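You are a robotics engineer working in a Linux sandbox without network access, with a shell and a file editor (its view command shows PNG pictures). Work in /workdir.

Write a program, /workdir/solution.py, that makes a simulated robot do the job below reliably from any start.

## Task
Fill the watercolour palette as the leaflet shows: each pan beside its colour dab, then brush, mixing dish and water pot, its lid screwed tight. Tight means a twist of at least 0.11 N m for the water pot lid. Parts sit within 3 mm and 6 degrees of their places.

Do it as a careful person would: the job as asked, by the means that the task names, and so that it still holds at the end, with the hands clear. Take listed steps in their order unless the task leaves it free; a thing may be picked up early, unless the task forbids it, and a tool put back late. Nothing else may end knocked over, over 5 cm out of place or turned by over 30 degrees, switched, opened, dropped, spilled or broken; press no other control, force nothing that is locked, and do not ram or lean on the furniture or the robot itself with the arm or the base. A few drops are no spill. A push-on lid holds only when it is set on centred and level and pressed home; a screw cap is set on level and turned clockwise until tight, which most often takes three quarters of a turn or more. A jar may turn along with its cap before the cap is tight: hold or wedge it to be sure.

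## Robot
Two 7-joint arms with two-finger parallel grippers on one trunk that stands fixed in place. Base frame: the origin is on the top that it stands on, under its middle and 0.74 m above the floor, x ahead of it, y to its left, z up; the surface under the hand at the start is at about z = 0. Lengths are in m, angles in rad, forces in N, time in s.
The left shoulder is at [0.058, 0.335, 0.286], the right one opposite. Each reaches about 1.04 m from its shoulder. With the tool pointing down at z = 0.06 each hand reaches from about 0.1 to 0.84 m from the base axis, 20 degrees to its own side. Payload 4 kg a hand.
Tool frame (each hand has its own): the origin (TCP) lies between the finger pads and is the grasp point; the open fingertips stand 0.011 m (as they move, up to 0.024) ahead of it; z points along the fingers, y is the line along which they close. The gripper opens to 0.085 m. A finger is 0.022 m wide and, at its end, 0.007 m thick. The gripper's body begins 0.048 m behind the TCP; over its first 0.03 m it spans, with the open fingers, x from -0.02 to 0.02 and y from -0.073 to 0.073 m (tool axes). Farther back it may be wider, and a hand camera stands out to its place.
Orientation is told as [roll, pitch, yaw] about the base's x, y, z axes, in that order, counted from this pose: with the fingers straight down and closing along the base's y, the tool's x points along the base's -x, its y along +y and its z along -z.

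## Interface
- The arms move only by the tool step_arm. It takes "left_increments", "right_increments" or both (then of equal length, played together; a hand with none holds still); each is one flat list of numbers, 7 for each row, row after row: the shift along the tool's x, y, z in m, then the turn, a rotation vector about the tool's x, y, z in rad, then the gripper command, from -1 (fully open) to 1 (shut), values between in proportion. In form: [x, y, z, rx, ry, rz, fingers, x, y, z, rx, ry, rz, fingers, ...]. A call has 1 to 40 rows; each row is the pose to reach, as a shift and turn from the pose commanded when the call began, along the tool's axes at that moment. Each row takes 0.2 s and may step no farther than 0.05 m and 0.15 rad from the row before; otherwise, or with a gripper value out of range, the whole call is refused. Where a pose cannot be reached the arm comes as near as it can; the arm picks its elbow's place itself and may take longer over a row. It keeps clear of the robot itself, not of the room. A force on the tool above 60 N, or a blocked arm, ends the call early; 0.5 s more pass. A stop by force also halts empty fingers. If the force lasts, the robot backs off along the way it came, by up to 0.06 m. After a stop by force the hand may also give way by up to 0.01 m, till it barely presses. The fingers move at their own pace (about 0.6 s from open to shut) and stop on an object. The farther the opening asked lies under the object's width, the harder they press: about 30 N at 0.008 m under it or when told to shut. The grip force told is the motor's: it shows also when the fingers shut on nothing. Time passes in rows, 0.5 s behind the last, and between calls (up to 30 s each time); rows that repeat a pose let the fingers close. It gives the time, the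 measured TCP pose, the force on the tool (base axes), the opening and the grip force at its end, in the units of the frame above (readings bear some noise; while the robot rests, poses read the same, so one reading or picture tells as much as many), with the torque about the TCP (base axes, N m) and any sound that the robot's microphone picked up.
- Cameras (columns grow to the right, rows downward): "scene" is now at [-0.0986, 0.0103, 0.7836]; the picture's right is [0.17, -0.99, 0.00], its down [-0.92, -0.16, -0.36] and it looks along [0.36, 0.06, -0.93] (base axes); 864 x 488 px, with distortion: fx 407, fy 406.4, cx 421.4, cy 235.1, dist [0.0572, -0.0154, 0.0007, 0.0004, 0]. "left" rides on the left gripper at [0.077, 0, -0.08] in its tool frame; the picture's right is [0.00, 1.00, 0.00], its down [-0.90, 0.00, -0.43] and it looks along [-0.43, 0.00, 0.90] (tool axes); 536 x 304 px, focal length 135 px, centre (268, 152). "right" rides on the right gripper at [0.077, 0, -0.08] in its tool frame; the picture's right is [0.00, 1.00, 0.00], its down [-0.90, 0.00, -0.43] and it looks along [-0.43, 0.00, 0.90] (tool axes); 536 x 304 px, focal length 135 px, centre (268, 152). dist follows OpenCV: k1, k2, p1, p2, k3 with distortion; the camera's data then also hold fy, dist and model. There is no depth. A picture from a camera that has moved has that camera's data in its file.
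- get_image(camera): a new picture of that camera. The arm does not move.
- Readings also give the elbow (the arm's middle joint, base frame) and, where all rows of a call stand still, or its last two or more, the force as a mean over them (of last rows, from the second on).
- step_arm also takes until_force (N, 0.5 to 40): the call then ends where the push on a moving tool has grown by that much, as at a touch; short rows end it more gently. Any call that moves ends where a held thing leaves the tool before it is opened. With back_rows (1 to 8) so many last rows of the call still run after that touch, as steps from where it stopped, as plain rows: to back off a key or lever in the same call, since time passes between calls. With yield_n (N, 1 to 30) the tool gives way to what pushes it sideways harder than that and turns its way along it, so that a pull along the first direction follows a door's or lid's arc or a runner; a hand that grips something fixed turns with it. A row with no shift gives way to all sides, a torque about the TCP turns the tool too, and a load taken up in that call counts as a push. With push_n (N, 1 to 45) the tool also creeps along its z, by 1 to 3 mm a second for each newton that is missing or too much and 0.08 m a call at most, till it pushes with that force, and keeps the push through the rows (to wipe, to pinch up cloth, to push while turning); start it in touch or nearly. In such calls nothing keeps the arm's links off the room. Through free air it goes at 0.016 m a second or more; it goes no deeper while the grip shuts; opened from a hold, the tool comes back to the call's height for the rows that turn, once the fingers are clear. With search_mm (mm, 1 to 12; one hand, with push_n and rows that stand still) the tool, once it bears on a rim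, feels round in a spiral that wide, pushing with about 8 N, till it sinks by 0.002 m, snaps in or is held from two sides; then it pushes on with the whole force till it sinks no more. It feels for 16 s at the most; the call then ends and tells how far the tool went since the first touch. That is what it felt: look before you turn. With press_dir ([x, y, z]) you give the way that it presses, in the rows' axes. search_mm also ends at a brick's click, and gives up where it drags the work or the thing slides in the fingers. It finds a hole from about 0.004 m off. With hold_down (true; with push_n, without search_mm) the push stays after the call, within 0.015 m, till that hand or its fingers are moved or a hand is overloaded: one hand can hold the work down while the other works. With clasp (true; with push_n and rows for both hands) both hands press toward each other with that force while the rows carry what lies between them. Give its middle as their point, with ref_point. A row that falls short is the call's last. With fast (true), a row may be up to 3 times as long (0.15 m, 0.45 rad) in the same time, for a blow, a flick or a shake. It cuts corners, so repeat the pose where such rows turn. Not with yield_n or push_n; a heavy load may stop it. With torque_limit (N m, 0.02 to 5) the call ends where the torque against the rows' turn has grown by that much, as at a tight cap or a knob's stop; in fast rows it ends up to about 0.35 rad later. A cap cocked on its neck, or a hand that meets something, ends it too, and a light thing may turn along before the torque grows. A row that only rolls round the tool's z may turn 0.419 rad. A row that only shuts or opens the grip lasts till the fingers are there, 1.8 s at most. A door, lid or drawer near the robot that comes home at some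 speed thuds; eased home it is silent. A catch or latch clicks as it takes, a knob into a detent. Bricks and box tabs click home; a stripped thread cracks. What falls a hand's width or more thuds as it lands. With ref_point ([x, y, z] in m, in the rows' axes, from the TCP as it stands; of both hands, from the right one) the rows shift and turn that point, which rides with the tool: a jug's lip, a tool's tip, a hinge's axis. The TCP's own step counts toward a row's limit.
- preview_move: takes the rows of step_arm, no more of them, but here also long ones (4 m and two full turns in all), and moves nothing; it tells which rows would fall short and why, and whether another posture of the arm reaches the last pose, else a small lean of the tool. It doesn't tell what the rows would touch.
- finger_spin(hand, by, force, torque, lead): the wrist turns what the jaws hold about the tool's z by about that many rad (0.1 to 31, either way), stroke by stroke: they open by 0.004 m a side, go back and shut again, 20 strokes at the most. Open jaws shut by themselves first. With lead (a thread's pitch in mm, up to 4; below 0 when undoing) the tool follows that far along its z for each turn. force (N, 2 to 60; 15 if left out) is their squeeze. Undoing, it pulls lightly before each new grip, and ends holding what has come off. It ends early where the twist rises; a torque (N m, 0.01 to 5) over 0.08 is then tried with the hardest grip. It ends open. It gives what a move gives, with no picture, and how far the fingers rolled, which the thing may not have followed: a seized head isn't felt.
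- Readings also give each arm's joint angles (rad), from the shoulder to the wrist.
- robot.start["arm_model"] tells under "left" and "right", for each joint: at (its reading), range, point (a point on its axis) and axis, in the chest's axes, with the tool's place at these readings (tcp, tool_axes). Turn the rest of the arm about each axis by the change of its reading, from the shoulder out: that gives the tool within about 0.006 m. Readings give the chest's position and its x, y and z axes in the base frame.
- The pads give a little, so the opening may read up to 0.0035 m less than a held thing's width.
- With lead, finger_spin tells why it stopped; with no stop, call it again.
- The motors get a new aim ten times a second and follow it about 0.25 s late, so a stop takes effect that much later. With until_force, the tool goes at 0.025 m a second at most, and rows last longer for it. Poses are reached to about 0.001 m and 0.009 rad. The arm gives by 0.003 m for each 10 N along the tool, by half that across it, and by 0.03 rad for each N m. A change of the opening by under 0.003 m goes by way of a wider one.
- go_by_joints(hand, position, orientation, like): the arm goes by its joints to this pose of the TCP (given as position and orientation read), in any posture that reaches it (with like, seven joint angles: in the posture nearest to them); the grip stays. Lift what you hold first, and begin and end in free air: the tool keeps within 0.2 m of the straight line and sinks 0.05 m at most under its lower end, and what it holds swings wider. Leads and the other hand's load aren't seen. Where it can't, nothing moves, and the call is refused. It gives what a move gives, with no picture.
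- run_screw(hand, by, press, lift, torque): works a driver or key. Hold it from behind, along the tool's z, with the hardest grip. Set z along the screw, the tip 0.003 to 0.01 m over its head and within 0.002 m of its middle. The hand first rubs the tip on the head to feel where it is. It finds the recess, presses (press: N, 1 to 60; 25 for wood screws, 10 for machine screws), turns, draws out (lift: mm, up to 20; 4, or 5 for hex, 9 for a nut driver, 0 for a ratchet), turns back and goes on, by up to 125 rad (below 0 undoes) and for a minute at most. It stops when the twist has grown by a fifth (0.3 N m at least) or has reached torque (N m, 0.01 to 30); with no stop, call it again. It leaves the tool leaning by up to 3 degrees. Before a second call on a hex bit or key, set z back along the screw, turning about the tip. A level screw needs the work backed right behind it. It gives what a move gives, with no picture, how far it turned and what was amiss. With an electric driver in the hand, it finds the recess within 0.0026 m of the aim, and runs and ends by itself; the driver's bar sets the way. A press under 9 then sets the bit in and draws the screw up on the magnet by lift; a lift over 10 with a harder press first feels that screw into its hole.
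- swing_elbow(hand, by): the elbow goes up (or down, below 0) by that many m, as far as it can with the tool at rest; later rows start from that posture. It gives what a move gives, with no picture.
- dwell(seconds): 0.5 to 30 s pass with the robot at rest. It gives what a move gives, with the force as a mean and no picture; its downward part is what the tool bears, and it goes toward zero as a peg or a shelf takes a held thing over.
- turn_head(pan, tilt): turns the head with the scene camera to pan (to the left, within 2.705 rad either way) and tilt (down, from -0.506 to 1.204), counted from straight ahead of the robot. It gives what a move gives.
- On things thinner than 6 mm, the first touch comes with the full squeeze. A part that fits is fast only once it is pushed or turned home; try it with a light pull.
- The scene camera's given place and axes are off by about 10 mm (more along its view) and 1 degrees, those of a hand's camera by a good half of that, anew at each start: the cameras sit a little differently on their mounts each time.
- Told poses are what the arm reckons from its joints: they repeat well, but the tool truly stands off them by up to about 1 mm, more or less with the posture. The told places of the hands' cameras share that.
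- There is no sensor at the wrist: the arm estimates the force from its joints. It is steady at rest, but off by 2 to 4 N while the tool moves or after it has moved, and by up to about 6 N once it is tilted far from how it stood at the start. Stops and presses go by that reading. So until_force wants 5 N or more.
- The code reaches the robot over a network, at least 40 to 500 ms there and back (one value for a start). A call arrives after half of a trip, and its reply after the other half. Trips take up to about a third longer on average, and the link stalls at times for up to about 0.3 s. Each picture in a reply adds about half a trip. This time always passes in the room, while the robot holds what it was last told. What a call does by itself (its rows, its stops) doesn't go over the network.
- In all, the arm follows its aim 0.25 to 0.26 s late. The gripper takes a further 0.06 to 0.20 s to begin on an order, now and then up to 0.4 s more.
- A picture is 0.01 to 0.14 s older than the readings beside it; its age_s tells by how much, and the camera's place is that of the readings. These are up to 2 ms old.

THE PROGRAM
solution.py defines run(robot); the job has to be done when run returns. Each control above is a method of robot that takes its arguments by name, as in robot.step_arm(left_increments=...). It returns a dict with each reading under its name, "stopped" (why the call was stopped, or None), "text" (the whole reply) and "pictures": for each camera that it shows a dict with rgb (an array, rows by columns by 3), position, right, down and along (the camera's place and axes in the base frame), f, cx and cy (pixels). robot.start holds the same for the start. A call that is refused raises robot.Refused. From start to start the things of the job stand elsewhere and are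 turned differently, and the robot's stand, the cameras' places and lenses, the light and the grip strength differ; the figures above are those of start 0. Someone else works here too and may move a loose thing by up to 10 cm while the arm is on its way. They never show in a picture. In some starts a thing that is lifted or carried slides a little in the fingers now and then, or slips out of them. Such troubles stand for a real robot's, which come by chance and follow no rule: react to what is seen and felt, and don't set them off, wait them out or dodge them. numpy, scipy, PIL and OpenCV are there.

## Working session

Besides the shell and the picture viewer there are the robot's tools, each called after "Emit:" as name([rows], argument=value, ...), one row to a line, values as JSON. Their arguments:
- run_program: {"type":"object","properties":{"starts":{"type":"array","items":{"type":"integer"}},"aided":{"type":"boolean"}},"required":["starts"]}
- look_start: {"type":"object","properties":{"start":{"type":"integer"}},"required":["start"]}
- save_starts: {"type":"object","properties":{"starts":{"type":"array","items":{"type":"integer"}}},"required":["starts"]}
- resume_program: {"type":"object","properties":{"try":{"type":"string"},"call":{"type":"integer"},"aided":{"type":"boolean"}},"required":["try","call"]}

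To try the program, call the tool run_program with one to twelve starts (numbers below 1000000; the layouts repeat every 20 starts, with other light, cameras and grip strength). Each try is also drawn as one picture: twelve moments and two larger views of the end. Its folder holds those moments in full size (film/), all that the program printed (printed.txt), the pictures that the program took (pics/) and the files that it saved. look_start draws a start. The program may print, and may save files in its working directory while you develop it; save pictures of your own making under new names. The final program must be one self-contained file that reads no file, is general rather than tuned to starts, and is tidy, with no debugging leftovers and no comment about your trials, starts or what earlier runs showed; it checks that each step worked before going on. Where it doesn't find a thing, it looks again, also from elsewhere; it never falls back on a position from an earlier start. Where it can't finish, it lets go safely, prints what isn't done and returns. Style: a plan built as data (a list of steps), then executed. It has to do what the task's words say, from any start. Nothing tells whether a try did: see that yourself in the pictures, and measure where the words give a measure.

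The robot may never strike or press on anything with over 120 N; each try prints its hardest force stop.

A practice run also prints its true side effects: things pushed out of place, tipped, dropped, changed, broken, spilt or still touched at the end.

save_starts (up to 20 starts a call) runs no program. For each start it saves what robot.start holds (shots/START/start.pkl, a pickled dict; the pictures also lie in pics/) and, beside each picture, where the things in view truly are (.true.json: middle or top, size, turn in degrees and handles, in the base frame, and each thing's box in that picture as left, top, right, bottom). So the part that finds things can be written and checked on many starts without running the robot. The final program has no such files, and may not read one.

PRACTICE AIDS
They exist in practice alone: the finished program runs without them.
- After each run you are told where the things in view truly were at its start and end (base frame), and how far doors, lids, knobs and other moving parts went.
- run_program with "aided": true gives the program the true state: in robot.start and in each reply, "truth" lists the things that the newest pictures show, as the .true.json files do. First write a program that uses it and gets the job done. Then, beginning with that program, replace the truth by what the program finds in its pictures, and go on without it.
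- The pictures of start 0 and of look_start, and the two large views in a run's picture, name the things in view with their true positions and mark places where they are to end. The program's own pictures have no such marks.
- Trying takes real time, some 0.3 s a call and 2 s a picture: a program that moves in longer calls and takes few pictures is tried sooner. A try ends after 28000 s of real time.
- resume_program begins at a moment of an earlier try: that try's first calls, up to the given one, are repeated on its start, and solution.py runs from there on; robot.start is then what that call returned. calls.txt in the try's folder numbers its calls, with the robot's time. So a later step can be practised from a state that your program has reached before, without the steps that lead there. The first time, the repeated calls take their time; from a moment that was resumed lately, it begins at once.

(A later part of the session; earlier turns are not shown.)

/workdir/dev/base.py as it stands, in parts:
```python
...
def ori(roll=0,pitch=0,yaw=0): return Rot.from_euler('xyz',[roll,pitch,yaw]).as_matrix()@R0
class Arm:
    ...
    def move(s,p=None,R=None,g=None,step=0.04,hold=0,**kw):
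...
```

```bash
cd /workdir/runs/003_start0; ls . pics film; cut -c1-900 printed.txt | head -90; cat calls.txt | head -12
```

```text
.:
calls.txt
film
film.png
pics
printed.txt
shots.pkl
solution.py

film:
00_0s.png
01_7s.png
02_7s.png
03_12s.png
04_19s.png
05_19s.png
06_24s.png
07_24s.png
08_31s.png
09_34s.png
10_34s.png
11_35s.png

pics:
000_left.json
000_left.png
000_right.json
000_right.png
000_scene.json
000_scene.png
005_left.json
005_left.png
007_left.json
007_left.png
009_left.json
009_left.png
012_left.json
012_left.png
014_left.json
014_left.png
016_left.json
016_left.png
019_left.json
019_left.png
021_left.json
021_left.png
023_left.json
023_left.png
026_left.json
026_left.png
028_left.json
028_left.png
030_left.json
030_left.png
033_left.json
033_left.png
035_scene.json
035_scene.png
/workdir/runs/003_start0 ['.link', 'solution.py', 'printed.txt', 'pics'] True ['Refused', '__class__', '__delattr__', '__dict__', '__dir__', '__doc__', '__eq__', '__firstlineno__', '__format__', '__ge__', '__getattr__', '__getattribute__', '__getstate__', '__gt__', '__hash__', '__init__', '__init_subclass__', '__le__', '__lt__', '__module__', '__ne__', '__new__', '__reduce__', '__reduce_ex__', '__repr__', '__setattr__', '__sizeof__', '__static_attributes__', '__str__', '__subclasshook__', '__weakref__', '_answer', '_n', 'start']
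right t 1.9 p [ 0.35   -0.3005  0.3004] err [ 0.  -0.5  0.4] rot [ 0.004 -0.002  0.   ] F [ 1.4 -0.2  1.6] gap 0.0853 0.1 q [-0.321, -0.01, -0.407, 1.892, -0.007, 1.257, 3.058] []
t: 1.9
left_position: [0.4847, 0.2461, 0.3392]
left_orientation: [0.0, 0.0, 0.002]
left_force: [-1.1, -0.8, 0.1]
left_torque: [-0.02, 0.03, 0.07]
left_finger_gap: 0.0853
left_grip_force: 0.0
left_joint angles: [-0.387, 0.419, -0.897, 1.386, 0.325, 1.491, 2.648]
left_elbow: [0.212, 0.4001, 0.6718]
right_position: [0.35, -0.3005, 0.3004]
right_orientation: [0.004, -0.002, 0.0]
right_force: [1.4, -0.2, 1.6]
right_torque: [-0.08, 0.47, -0.11]
right_finger_gap: 0.0853
right_grip_force: 0.1
right_joint angles: [-0.321, -0.01, -0.407, 1.892, -0.007, 1.257, 3.058]
right_elbow: [0.0521, -0.333, 0.707]
right joints allow a turn about the tool's z of: [6.109, 0.0]
chest position: [-0.0001, 0.0, 0.2858]
chest axes: [[1.0, 0.0, 0.0], [0.0, 1.0, 0.0], [0.0, 0.0, 1.0]]
head pan, tilt: [0.168, 1.201]
left t 3.8 p [0.4201 0.1998 0.3007] err [ 0.1 -0.2  0.7] rot [-0.002 -0.002  0.001] F [-0.5 -0.6  1.4] gap 0.0853 0.1 q [-0.552, -0.246, -0.942, 2.211, 0.145, 0.471, 2.594] []
left t 6.8 p [0.5654 0.2197 0.2246] err [ 0.4 -0.3 -0.4] rot [-0.002  0.    -0.001] F [-1.   0.2  1.3] gap 0.0853 0.0 q [-2.429, -0.309, -2.581, 2.073, -0.155, 0.159, 3.06] []
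left t 8.7 p [0.5645 0.1092 0.2251] err [-0.5 -0.8  0.1] rot [0. 0. 0.] F [-1.1  0.7  2.6] gap 0.0853 0.0 q [-2.059, -0.445, -2.419, 1.916, 0.031, 0.284, 2.615] []
left t 10.5 p [ 5.647e-01 -5.000e-04  2.247e-01] err [-0.3 -0.5 -0.3] rot [0.    0.    0.002] F [-1.2 -1.3  2.2] gap 0.0853 0.0 q [-1.892, -0.606, -2.379, 1.681, 0.0, 0.461, 2.443] []
taken dict_keys(['stopped', 'text', 'taken', 'truth', 'pictures'])
left t 12.4 p [ 5.195e-01 -5.000e-04  1.399e-01] err [-0.5 -0.5 -0.1] rot [-0.002 -0.001  0.001] F [-0.2 -1.8  1.6] gap 0.0853 0.1 q [-1.799, -0.717, -2.37, 1.88, -0.033, 0.216, 2.342] []
left t 14.3 p [0.5188 0.1095 0.1404] err [-1.2 -0.5  0.4] rot [-0.004 -0.    -0.003] F [-1.1 -0.8  2.4] gap 0.0853 0.1 q [-2.011, -0.569, -2.435, 2.138, 0.086, -0.017, 2.445] []
left t 16.2 p [0.5196 0.2194 0.1403] err [-0.4 -0.6  0.3] rot [-0.002  0.    -0.004] F [-0.6  0.   0.9] gap 0.0853 0.0 q [-2.384, -0.456, -2.553, 2.313, 0.33, -0.215, 2.499] []
left t 18.7 p [0.3591 0.07   0.15  ] err [-0.9  0.   0. ] rot [-0.    -0.007 -0.004] F [-0.1 -0.8 -0.4] gap 0.0853 0.1 q [-2.222, -0.419, -2.787, 1.909, -0.187, 0.84, 2.676] []
left t 20.6 p [0.3594 0.0699 0.0599] err [-0.6 -0.1 -0.1] rot [0. 0. 0.] F [-1.6  0.6  0. ] gap 0.0853 0.1 q [-2.269, -0.599, -2.836, 2.002, -0.311, 0.586, 2.787] []
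left t 22.7 p [0.3994 0.0702 0.0604] err [-0.6  0.2  0.4] rot [-0.    -0.003 -0.002] F [-2.4  1.8  0.6] gap 0.0853 0.1 q [-2.525, -0.862, -2.871, 1.504, -0.389, 1.241, 2.96] []
left t 24.4 p [0.3995 0.02   0.0597] err [-0.5  0.  -0.3] rot [ 0.002 -0.003 -0.001] F [-1.7  1.  -0.2] gap 0.0853 0.1 q [-2.426, -0.915, -2.82, 1.393, -0.457, 1.307, 2.901] []
left t 26.3 p [0.3994 0.1197 0.0599] err [-0.6 -0.3 -0.1] rot [-0.005 -0.004  0.   ] F [ 0.1 -0.2 -0.1] gap 0.0853 0.0 q [-2.587, -0.831, -2.838, 1.595, -0.377, 1.201, 3.063] []
left t 28.9 p [0.3299 0.0701 0.0701] err [-0.1  0.1  0.1] rot [-0.003  0.006  0.002] F [-1.4 -0.4  2.9] gap 0.0853 0.0 q [-1.674, -0.583, -2.466, 2.311, -0.38, 0.113, 2.588] []
left t 30.6 p [0.3294 0.0196 0.0703] err [-0.6 -0.4  0.3] rot [ 0.002 -0.003  0.003] F [-1.8  1.7  0.9] gap 0.0853 0.1 q [-1.546, -0.665, -2.395, 2.169, -0.387, 0.244, 2.492] []
left t 34.0 p [0.3296 0.2999 0.3   ] err [-0.4 -0.1  0. ] rot [-0.007 -0.002 -0.002] F [-0.1 -1.9  1.1] gap 0.0853 0.0 q [-1.808, 0.113, -1.97, 1.927, 0.103, 1.258, 2.948] []
[{'name': 'paint pan', 'centre': [0.43, 0.336, 0.012], 'size': [0.019, 0.03, 0.013], 'yaw': -93.0, 'tilt': 0, 'foot_top_z': [0.006, 0.019]}, {'name': 'paint pan', 'centre': [0.147, 0.206, 0.006], 'size': [0.019, 0.03, 0.013], 'yaw': -37.0, 'tilt': 0, 'foot_top_z': [0.0, 0.013]}, {'name': 'paint pan', 'centre': [0.173, -0.171, 0.006], 'size': [0.019, 0.03, 0.013], 'yaw': -28.0, 'tilt': 0, 'foot_top_z': [0.0, 0.013]}, {'name': 'paint pan', 'centre': [0.363, 0.323, 0.012], 'size': [0.019, 0.03, 0.013], 'yaw': -126.0, 'tilt': 0, 'foot_top_z': [0.006, 0.019]}, {'name': 'paint pan', 'centre': [0.217, -0.302, 0.012], 'size': [0.019, 0.03, 0.013], 'yaw': 134.0, 'tilt': 0, 'foot_top_z': [0.006, 0.019]}, {'name': 'paint pan', 'centre': [0.304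, 0.289, 0.012], 'size': [0.019, 0.03, 0.013], 'yaw': 5.0, 'tilt': 0, 'foot_top_z': [0.006, 0.019]}, {'name': 'paint pan', 'centre': [0.418, 0.233, 0.012], 's
1 1.9 s step_arm
2 3.8 s step_arm
3 6.8 s step_arm
4 7.1 s get_image
5 8.7 s step_arm
6 9.0 s get_image
7 10.5 s step_arm
8 10.8 s get_image
9 12.4 s step_arm
10 12.7 s get_image
11 14.3 s step_arm
12 14.6 s get_image
```

View /workdir/runs/003_start0/film.png

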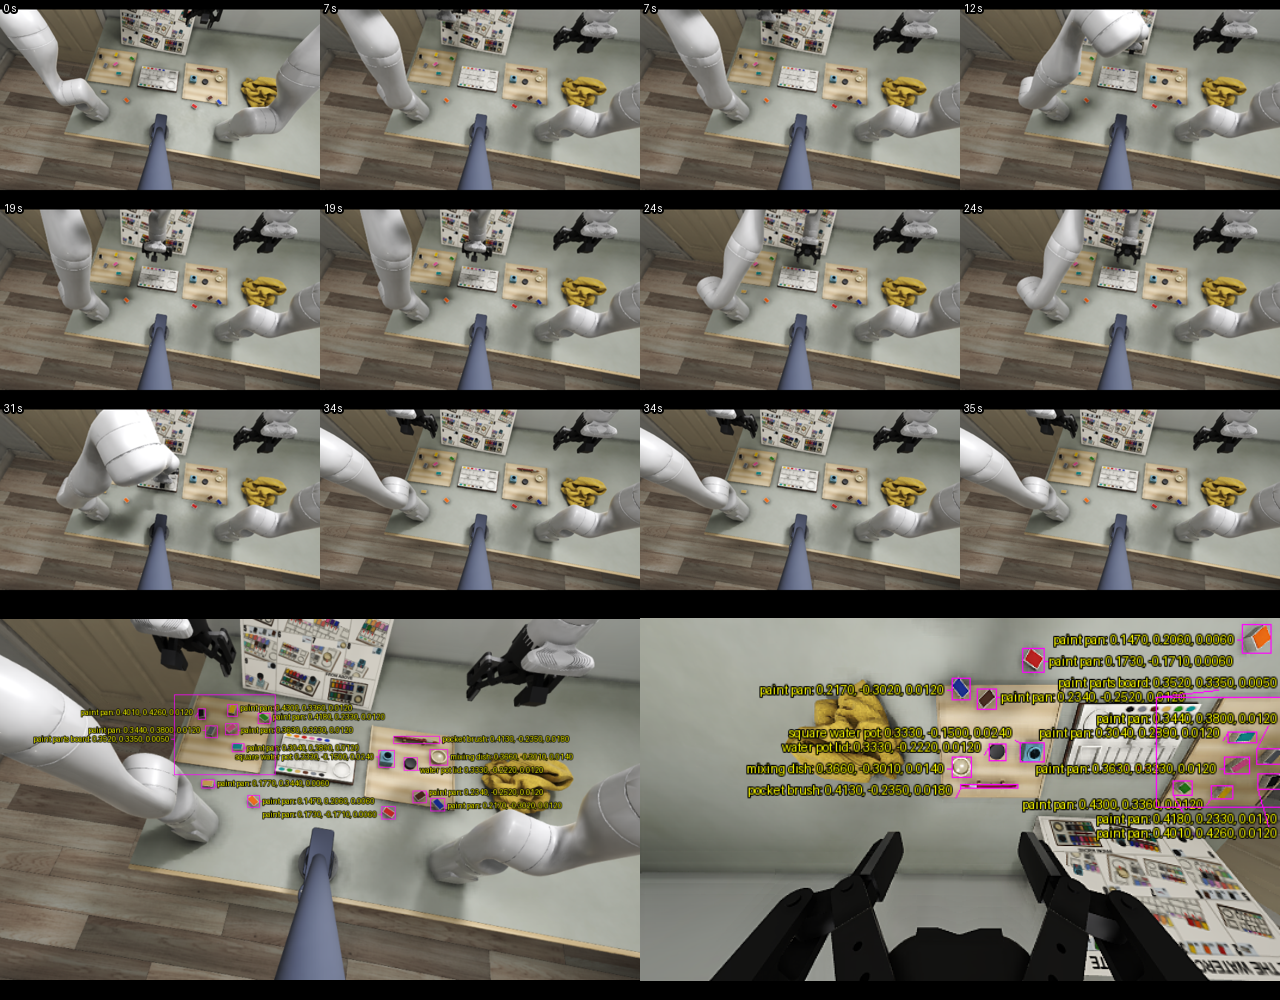

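```bash
cd /workdir; cat > dev/mont.py <<'EOF'
import sys,cv2,numpy as np
def mont(ims,out,cols=2):
    h=max(i.shape[0] for i in ims); w=max(i.shape[1] for i in ims)
    rows=(len(ims)+cols-1)//cols
    W=np.zeros((rows*h,cols*w,3),np.uint8)
    for k,i in enumerate(ims):
        if i.ndim==2: i=np.dstack([i]*3)
        W[(k//cols)*h:(k//cols)*h+i.shape[0],(k%cols)*w:(k%cols)*w+i.shape[1]]=i
    cv2.imwrite(out,W[...,::-1])
def up(im,s): return cv2.resize(np.ascontiguousarray(im),None,fx=s,fy=s,interpolation=cv2.INTER_CUBIC)
EOF
cd dev; python3 -c "
from mont import *; import pickle
S=pickle.load(open('../runs/003_start0/shots.pkl','rb'))
mont([up(S[i][0]['rgb'][::-1,::-1],3) for i in (1,4)],'../pics/leaf.png',1)
mont([up(S[i][0]['rgb'][::-1,::-1][60:,100:440],2.6) for i in (7,8,9,10,11,12)],'../pics/pal.png',2)
"
```

```text
(no output)
```

View /workdir/pics/leaf.png

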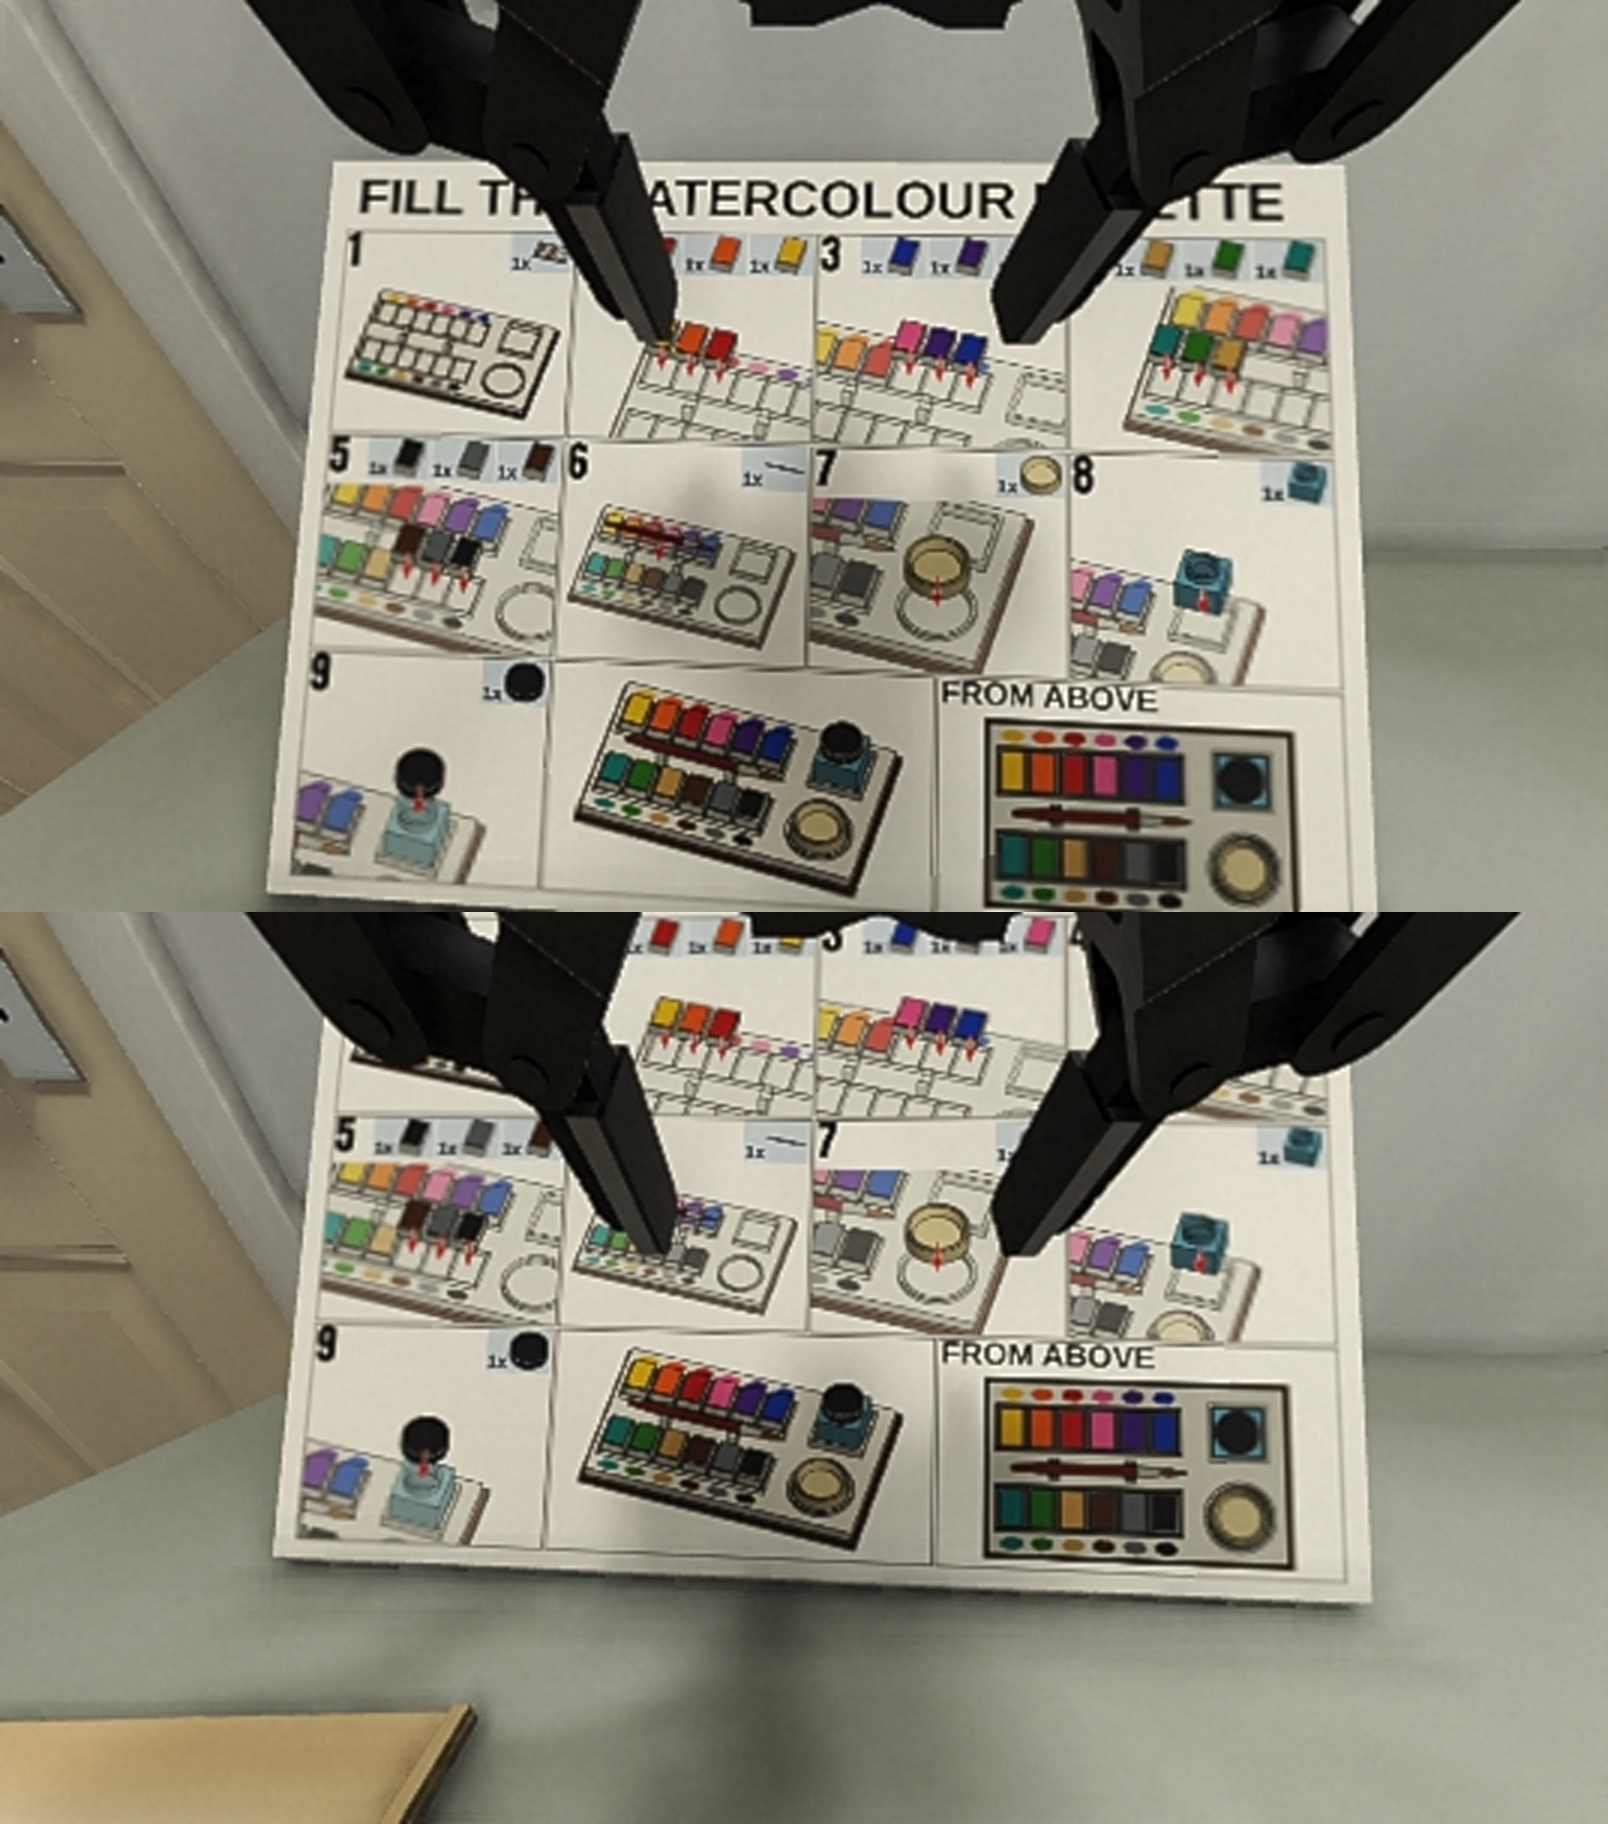

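View /workdir/pics/pal.png

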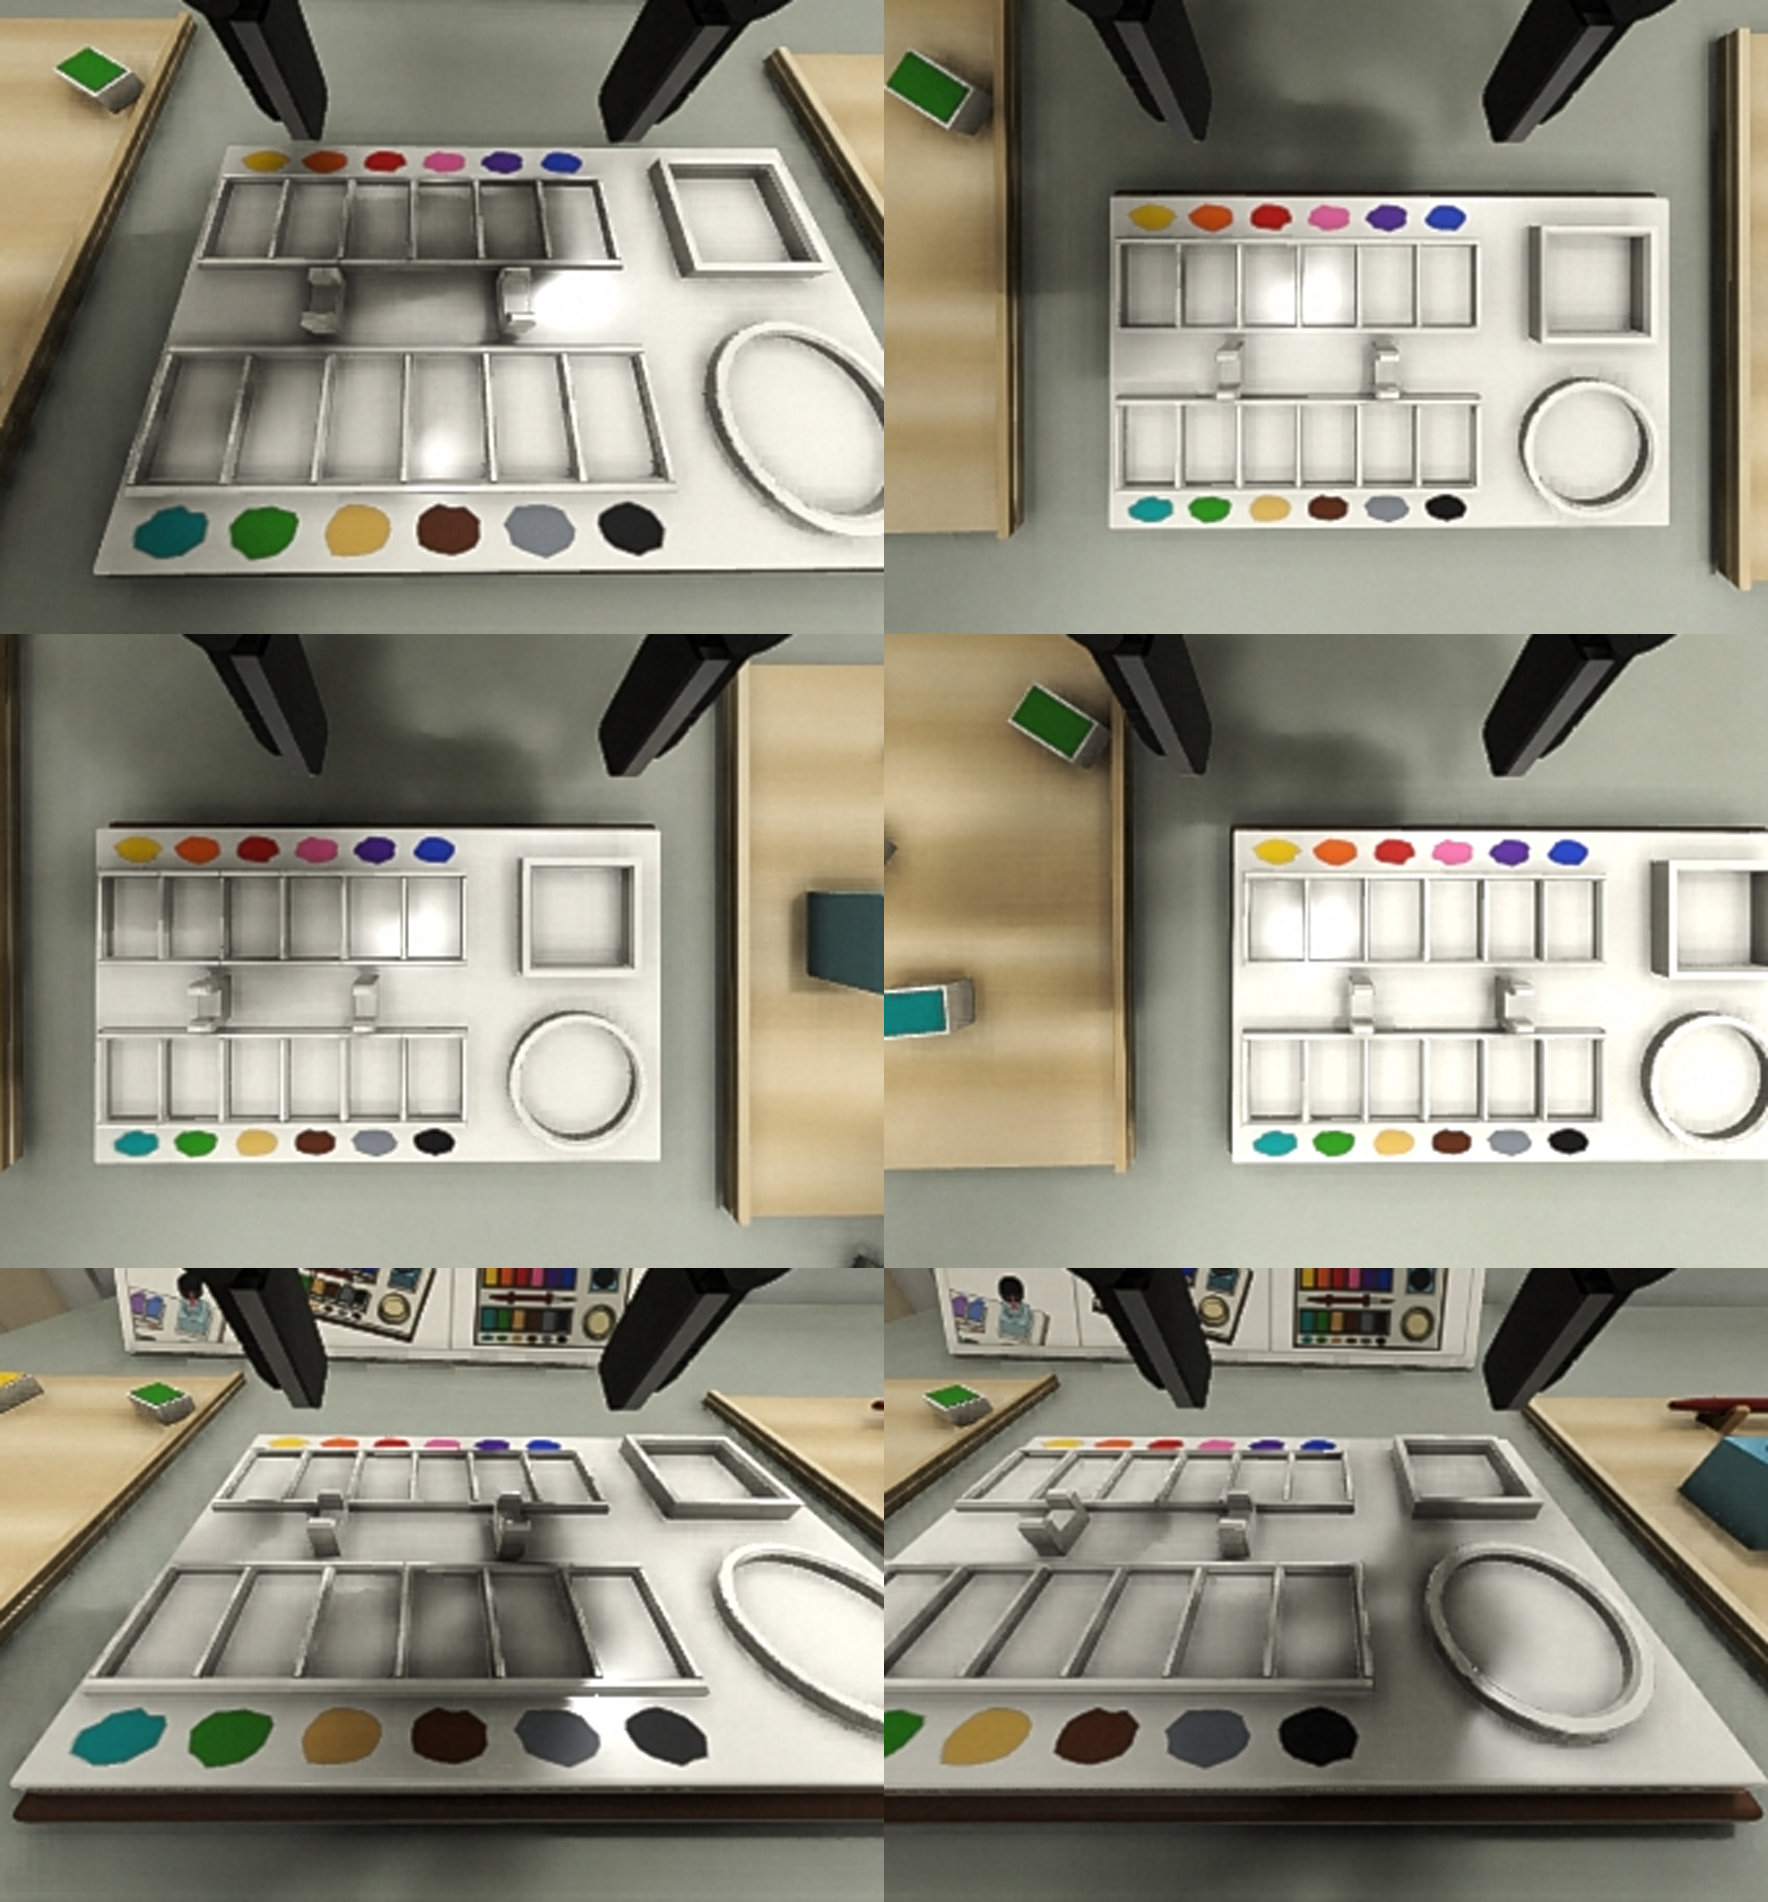

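```bash
cd /workdir; cat >> dev/base.py <<'EOF'
CAM=np.array([0.077,0,-0.08])
def view_pose(pt,yaw,pitch,dist,ang=0.15):
    R=ori(0,pitch,yaw); ray=R@np.array([-np.sin(ang),0,np.cos(ang)])
    return np.array(pt)-ray*dist-R@CAM,R
EOF
cat dev/base.py > solution.py; cat >> solution.py <<'EOF'
def run(robot):
    L=Arm(robot,'left'); R=Arm(robot,'right')
    shots=[]
    def snap(a):
        o=robot.get_image(camera=a.n); shots.append((o['pictures'][a.n],a.p,a.R,a.n,a.gap)); return o
    def look(a,pt,yaw,pitch,dist,ang=0.15):
        p,Rm=view_pose(pt,yaw,pitch,dist,ang); p[2]=max(p[2],0.058); a.move(p,Rm,hold=1); snap(a)
    R.move([0.35,-0.35,0.2],ori(0,0,-1.57))
    C=[0.333,0.057,0.012]
    L.move([0.38,0.1,0.2])
    for yaw,pitch,d in [(0,0.3,0.16),(0,-0.2,0.15),(0.8,0,0.15),(1.57,0,0.15),(1.57,0.35,0.17),(1.57,-0.4,0.14),(2.3,0,0.15),(3.14,0,0.15),(3.14,0.35,0.17),(4,0,0.15),(4.71,0,0.15),(4.71,-0.4,0.14),(3.14,0,0.25),(1.57,0,0.25)]:
        look(L,C,yaw,pitch,d)
    L.move([0.333,0.15,0.055],ori(0,-0.6,1.57),hold=1); snap(L)
    L.move([0.333,0.11,0.07],ori(0,-0.5,1.57),hold=1); snap(L)
    L.move([0.333,0.11,0.07],ori(0,0,1.57),g=0.3,hold=3); snap(L)
    L.move(g=1,hold=3); snap(L)
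    L.move([0.35,0.35,0.2],ori(0,0,1.57),g=-1); snap(L)
    R.move([0.35,0,0.2])
    for yaw,pitch,d in [(0,0.3,0.16),(-1.57,0,0.15),(-1.57,-0.4,0.14),(-3.14,0,0.15),(-4.5,0,0.15),(-3.14,0.35,0.17),(-1.57,0,0.25)]:
        look(R,C,yaw,pitch,d)
    R.move([0.333,0.0,0.055],ori(0,-0.6,-1.57),hold=1); snap(R)
    R.move([0.333,-0.05,0.1],ori(0,0,-1.57))
    R.move([0.333,-0.2,0.07],ori(0,0,-1.57),hold=1); snap(R)
    R.move([0.333,-0.2,0.075],ori(0,-0.55,-1.57),hold=1); snap(R)
    R.move([0.35,-0.29,0.05],ori(0,0,-1.57),hold=1); snap(R)
    R.move([0.35,-0.29,0.1],ori(0,0,-2.57))
    R.move([0.38,-0.23,0.07],ori(0,0,-3.14),hold=1); snap(R)
    R.move([0.38,-0.23,0.07],ori(0,-0.5,-3.14),hold=1); snap(R)
    R.move([0.35,-0.29,0.2],ori(0,0,-2.57))
    pickle.dump(shots,open('shots.pkl','wb'))
EOF
```

```text
(no output)
```

Emit:
run_program(starts=[0])

```text
start 0: the program ran to its end; ended at 104 s after 70 calls; force stops 0; side effects: none; picture: runs/004_start0/film.png
truly, at the start (base frame, m): paint pan middle [0.43, 0.336, 0.012], turned -93.0 degrees; paint pan middle [0.147, 0.206, 0.006], turned -37.0 degrees; paint pan middle [0.173, -0.171, 0.006], turned -28.0 degrees; paint pan middle [0.363, 0.323, 0.012], turned -126.0 degrees; paint pan middle [0.217, -0.302, 0.012], turned 134.0 degrees; paint pan middle [0.304, 0.289, 0.012], turned 5.0 degrees; paint pan middle [0.418, 0.233, 0.012], turned -33.0 degrees; paint pan middle [0.177, 0.344, 0.006], turned 3.0 degrees; paint pan middle [0.234, -0.252, 0.012], turned -139.0 degrees; paint pan middle [0.344, 0.38, 0.012], turned 81.0 degrees; paint pan middle [0.401, 0.426, 0.012], turned -72.0 degrees; pocket brush middle [0.413, -0.235, 0.018], turned -90.0 degrees; square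 water pot middle [0.333, -0.15, 0.024], turned -90.0 degrees; mixing dish middle [0.366, -0.301, 0.014], turned -81.0 degrees; water pot lid middle [0.333, -0.222, 0.012], turned -90.0 degrees; palette leaflet middle [0.611, 0.113, 0.133], turned -93.0 degrees
truly, at the end (base frame, m): paint pan middle [0.43, 0.336, 0.012], turned -93.0 degrees; paint pan middle [0.147, 0.206, 0.006], turned -37.0 degrees; paint pan middle [0.173, -0.171, 0.006], turned -28.0 degrees; paint pan middle [0.363, 0.323, 0.012], turned -126.0 degrees; paint pan middle [0.109, 0.416, 0.006], turned -149.0 degrees; paint pan middle [0.217, -0.302, 0.012], turned 134.0 degrees; paint pan middle [0.304, 0.289, 0.012], turned 5.0 degrees; paint pan middle [0.418, 0.233, 0.012], turned -33.0 degrees; paint pan middle [0.177, 0.344, 0.006], turned 3.0 degrees; paint pan middle [0.234, -0.252, 0.012], turned -139.0 degrees; paint pan middle [0.344, 0.38, 0.012], turned 81.0 degrees; paint pan middle [0.401, 0.426, 0.012], turned -72.0 degrees; pocket brush middle [0.413, -0.235, 0.018], turned -90.0 degrees; square water pot middle [0.333, -0.15, 0.024], turned -90.0 degrees; mixing dish middle [0.366, -0.301, 0.014], turned -81.0 degrees; water pot lid middle [0.333, -0.222, 0.012], turned -90.0 degrees
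.874, 0.208, 0.682, 0.497] []
right t 68.0 p [0.3329 0.0283 0.0881] err [-0.1  0.2  0.4] rot [-0.     0.     0.003] F [ 0.8 -2.4  0.4] gap 0.0853 0.1 q [0.983, 0.827, -0.122, 1.433, 0.29, 1.258, 0.353] []
right t 71.9 p [0.2787 0.0564 0.0809] err [ 0.3 -0.5  0.6] rot [ 0.002 -0.002 -0.002] F [ 0.8 -0.7  0.3] gap 0.0853 0.1 q [1.178, 0.611, 0.183, 1.838, -0.162, 0.705, -0.904] []
right t 75.3 p [0.3218 0.11   0.08  ] err [ 0.3 -0.4 -0.3] rot [0.    0.    0.002] F [-0.2  0.1  1.4] gap 0.0853 0.1 q [1.374, 0.777, 0.569, 1.599, -0.497, 0.915, -1.981] []
right t 78.8 p [0.2544 0.0568 0.0772] err [ 0.1 -0.1  0.1] rot [-0.003  0.001  0.005] F [ 0.  -0.8  0.5] gap 0.0853 0.0 q [1.702, 0.625, 0.508, 2.019, 0.105, 0.463, -1.375] []
right t 82.7 p [0.3332 0.017  0.1794] err [ 0.2 -0.4  0.2] rot [0.002 0.002 0.001] F [-0.8 -0.7  0. ] gap 0.0853 0.1 q [0.717, 0.464, -0.262, 1.714, 0.138, 0.981, 0.543] []
right t 85.2 p [ 0.3333 -0.0007  0.0551] err [ 0.3 -0.7  0.1] rot [ 0.003 -0.004 -0.   ] F [-0.1 -0.2  1.3] gap 0.0853 0.0 q [1.021, 0.963, -0.098, 1.37, 0.349, 1.374, 0.304] []
right t 87.5 p [ 0.3327 -0.0505  0.1003] err [-0.3 -0.5  0.3] rot [ 0.    -0.002  0.001] F [ 0.2 -0.2 -0.1] gap 0.0853 0.1 q [0.592, 0.51, -0.279, 1.984, 0.22, 0.675, 0.562] []
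right t 89.3 p [ 0.3326 -0.2003  0.07  ] err [-0.4 -0.3  0. ] rot [0.    0.    0.001] F [1.7 0.1 0.4] gap 0.0853 0.1 q [0.253, 0.45, -0.243, 2.29, 0.257, 0.426, 0.866] []
right t 91.6 p [ 0.3332 -0.2003  0.0749] err [ 0.2 -0.3 -0.1] rot [ 0.    -0.002  0.001] F [ 0.5  0.1 -0.4] gap 0.0853 0.1 q [0.815, 0.656, 0.0, 2.014, 0.459, 0.942, 0.394] []
right t 94.0 p [ 0.3504 -0.2902  0.0504] err [ 0.4 -0.2  0.4] rot [-0.002  0.002  0.001] F [-0.8 -0.8  0.5] gap 0.0853 0.1 q [-0.056, 0.501, -0.248, 2.334, 0.361, 0.342, 1.07] []
right t 96.9 p [ 0.3507 -0.2898  0.1005] err [0.7 0.2 0.5] rot [ 0.002 -0.001 -0.001] F [ 0.4 -1.7  0.2] gap 0.0853 0.0 q [0.091, 0.335, -0.049, 2.29, 0.028, 0.515, 0.407] []
right t 99.0 p [ 0.38   -0.2305  0.0695] err [ 0.  -0.5 -0.5] rot [-0.     0.004  0.002] F [ 0.4 -0.6  0.4] gap 0.0853 0.1 q [0.379, 0.476, 0.108, 2.196, -0.112, 0.476, -0.18] []
right t 101.3 p [ 0.3804 -0.2304  0.0705] err [ 0.4 -0.4  0.5] rot [-0.004 -0.001  0.001] F [ 0.3 -0.7  1.3] gap 0.0853 0.0 q [0.267, 0.756, 0.091, 1.735, -0.161, 1.154, -0.084] []
right t 103.8 p [ 0.3499 -0.2906  0.1999] err [-0.1 -0.6 -0.1] rot [-0.005 -0.001 -0.001] F [-0.1 -0.7  0. ] gap 0.0853 0.1 q [0.147, 0.108, 0.012, 2.131, 0.005, 0.902, 0.431] []
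```

```bash
cd /workdir/runs/004_start0; cut -c1-190 printed.txt | awk 'NR%3==0'; grep STOP printed.txt; cd ../../dev; python3 -c "
from mont import *; import pickle
S=pickle.load(open('../runs/004_start0/shots.pkl','rb')); print(len(S))
mont([up(S[i][0]['rgb'][::-1,::-1][70:,110:426],2.2) for i in (14,26,27,28,30,31)],'../pics/pal.png',2)
"
```

```text
left t 7.1 p [0.4061 0.0571 0.0709] err [-0.7  0.1 -0.1] rot [ 0.002 -0.002 -0.001] F [-1.7  0.6  0.4] gap 0.0853 0.1 q [0.129, 0.923, -0.761, 1.564, 0.435, 1.112, 2.166] []
left t 14.8 p [0.3328 0.1116 0.0808] err [-0.2  0.   0.5] rot [-0.004  0.    -0.004] F [-0.2  1.6  2.2] gap 0.0853 0.1 q [0.49, 0.485, -0.237, 2.136, 0.211, 0.539, 0.693] []
left t 22.4 p [0.297  0.0984 0.0806] err [0.4 0.7 0.3] rot [0.004 0.001 0.002] F [-2.8 -0.1  1.2] gap 0.0853 0.1 q [0.738, 0.447, -0.044, 2.192, 0.044, 0.506, 0.024] []
left t 30.3 p [0.2968 0.0155 0.0804] err [-0.5 -0.2  0.1] rot [ 0.003  0.004 -0.002] F [-1.5 -0.3  1.1] gap 0.0853 0.0 q [1.262, 0.565, 0.475, 2.009, -0.408, 0.667, -1.381] []
left t 39.2 p [0.2934 0.0566 0.1794] err [ 0.  -0.5  0.2] rot [-0.002 -0.003 -0.   ] F [-1.1  0.4  2.2] gap 0.0853 0.1 q [0.906, 0.281, 0.054, 1.984, -0.017, 0.874, -0.84] []
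left t 47.5 p [0.3328 0.1094 0.0702] err [-0.2 -0.6  0.2] rot [ 0.004 -0.    -0.003] F [-0.8  0.7 -1.2] gap 0.0853 0.1 q [0.88, 0.733, -0.08, 1.805, 0.391, 1.065, 0.351] []
left t 55.5 p [0.3493 0.3505 0.2006] err [-0.7  0.5  0.6] rot [0.    0.002 0.001] F [-1.3 -1.2 -0.6] gap 0.0853 0.1 q [-0.33, 0.115, -0.279, 2.126, 0.04, 0.908, 1.597] []
right t 65.9 p [0.3329 0.002  0.0808] err [-0.1 -0.4  0.5] rot [ 0.    -0.002 -0.001] F [-0.1 -0.7  2.1] gap 0.0853 0.1 q [0.723, 0.604, -0.229, 1.874, 0.208, 0.682, 0.497] []
right t 75.3 p [0.3218 0.11   0.08  ] err [ 0.3 -0.4 -0.3] rot [0.    0.    0.002] F [-0.2  0.1  1.4] gap 0.0853 0.1 q [1.374, 0.777, 0.569, 1.599, -0.497, 0.915, -1.981] []
right t 85.2 p [ 0.3333 -0.0007  0.0551] err [ 0.3 -0.7  0.1] rot [ 0.003 -0.004 -0.   ] F [-0.1 -0.2  1.3] gap 0.0853 0.0 q [1.021, 0.963, -0.098, 1.37, 0.349, 1.374, 0.304] []
right t 91.6 p [ 0.3332 -0.2003  0.0749] err [ 0.2 -0.3 -0.1] rot [ 0.    -0.002  0.001] F [ 0.5  0.1 -0.4] gap 0.0853 0.1 q [0.815, 0.656, 0.0, 2.014, 0.459, 0.942, 0.394] []
right t 99.0 p [ 0.38   -0.2305  0.0695] err [ 0.  -0.5 -0.5] rot [-0.     0.004  0.002] F [ 0.4 -0.6  0.4] gap 0.0853 0.1 q [0.379, 0.476, 0.108, 2.196, -0.112, 0.476, -0.18] []
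32
```

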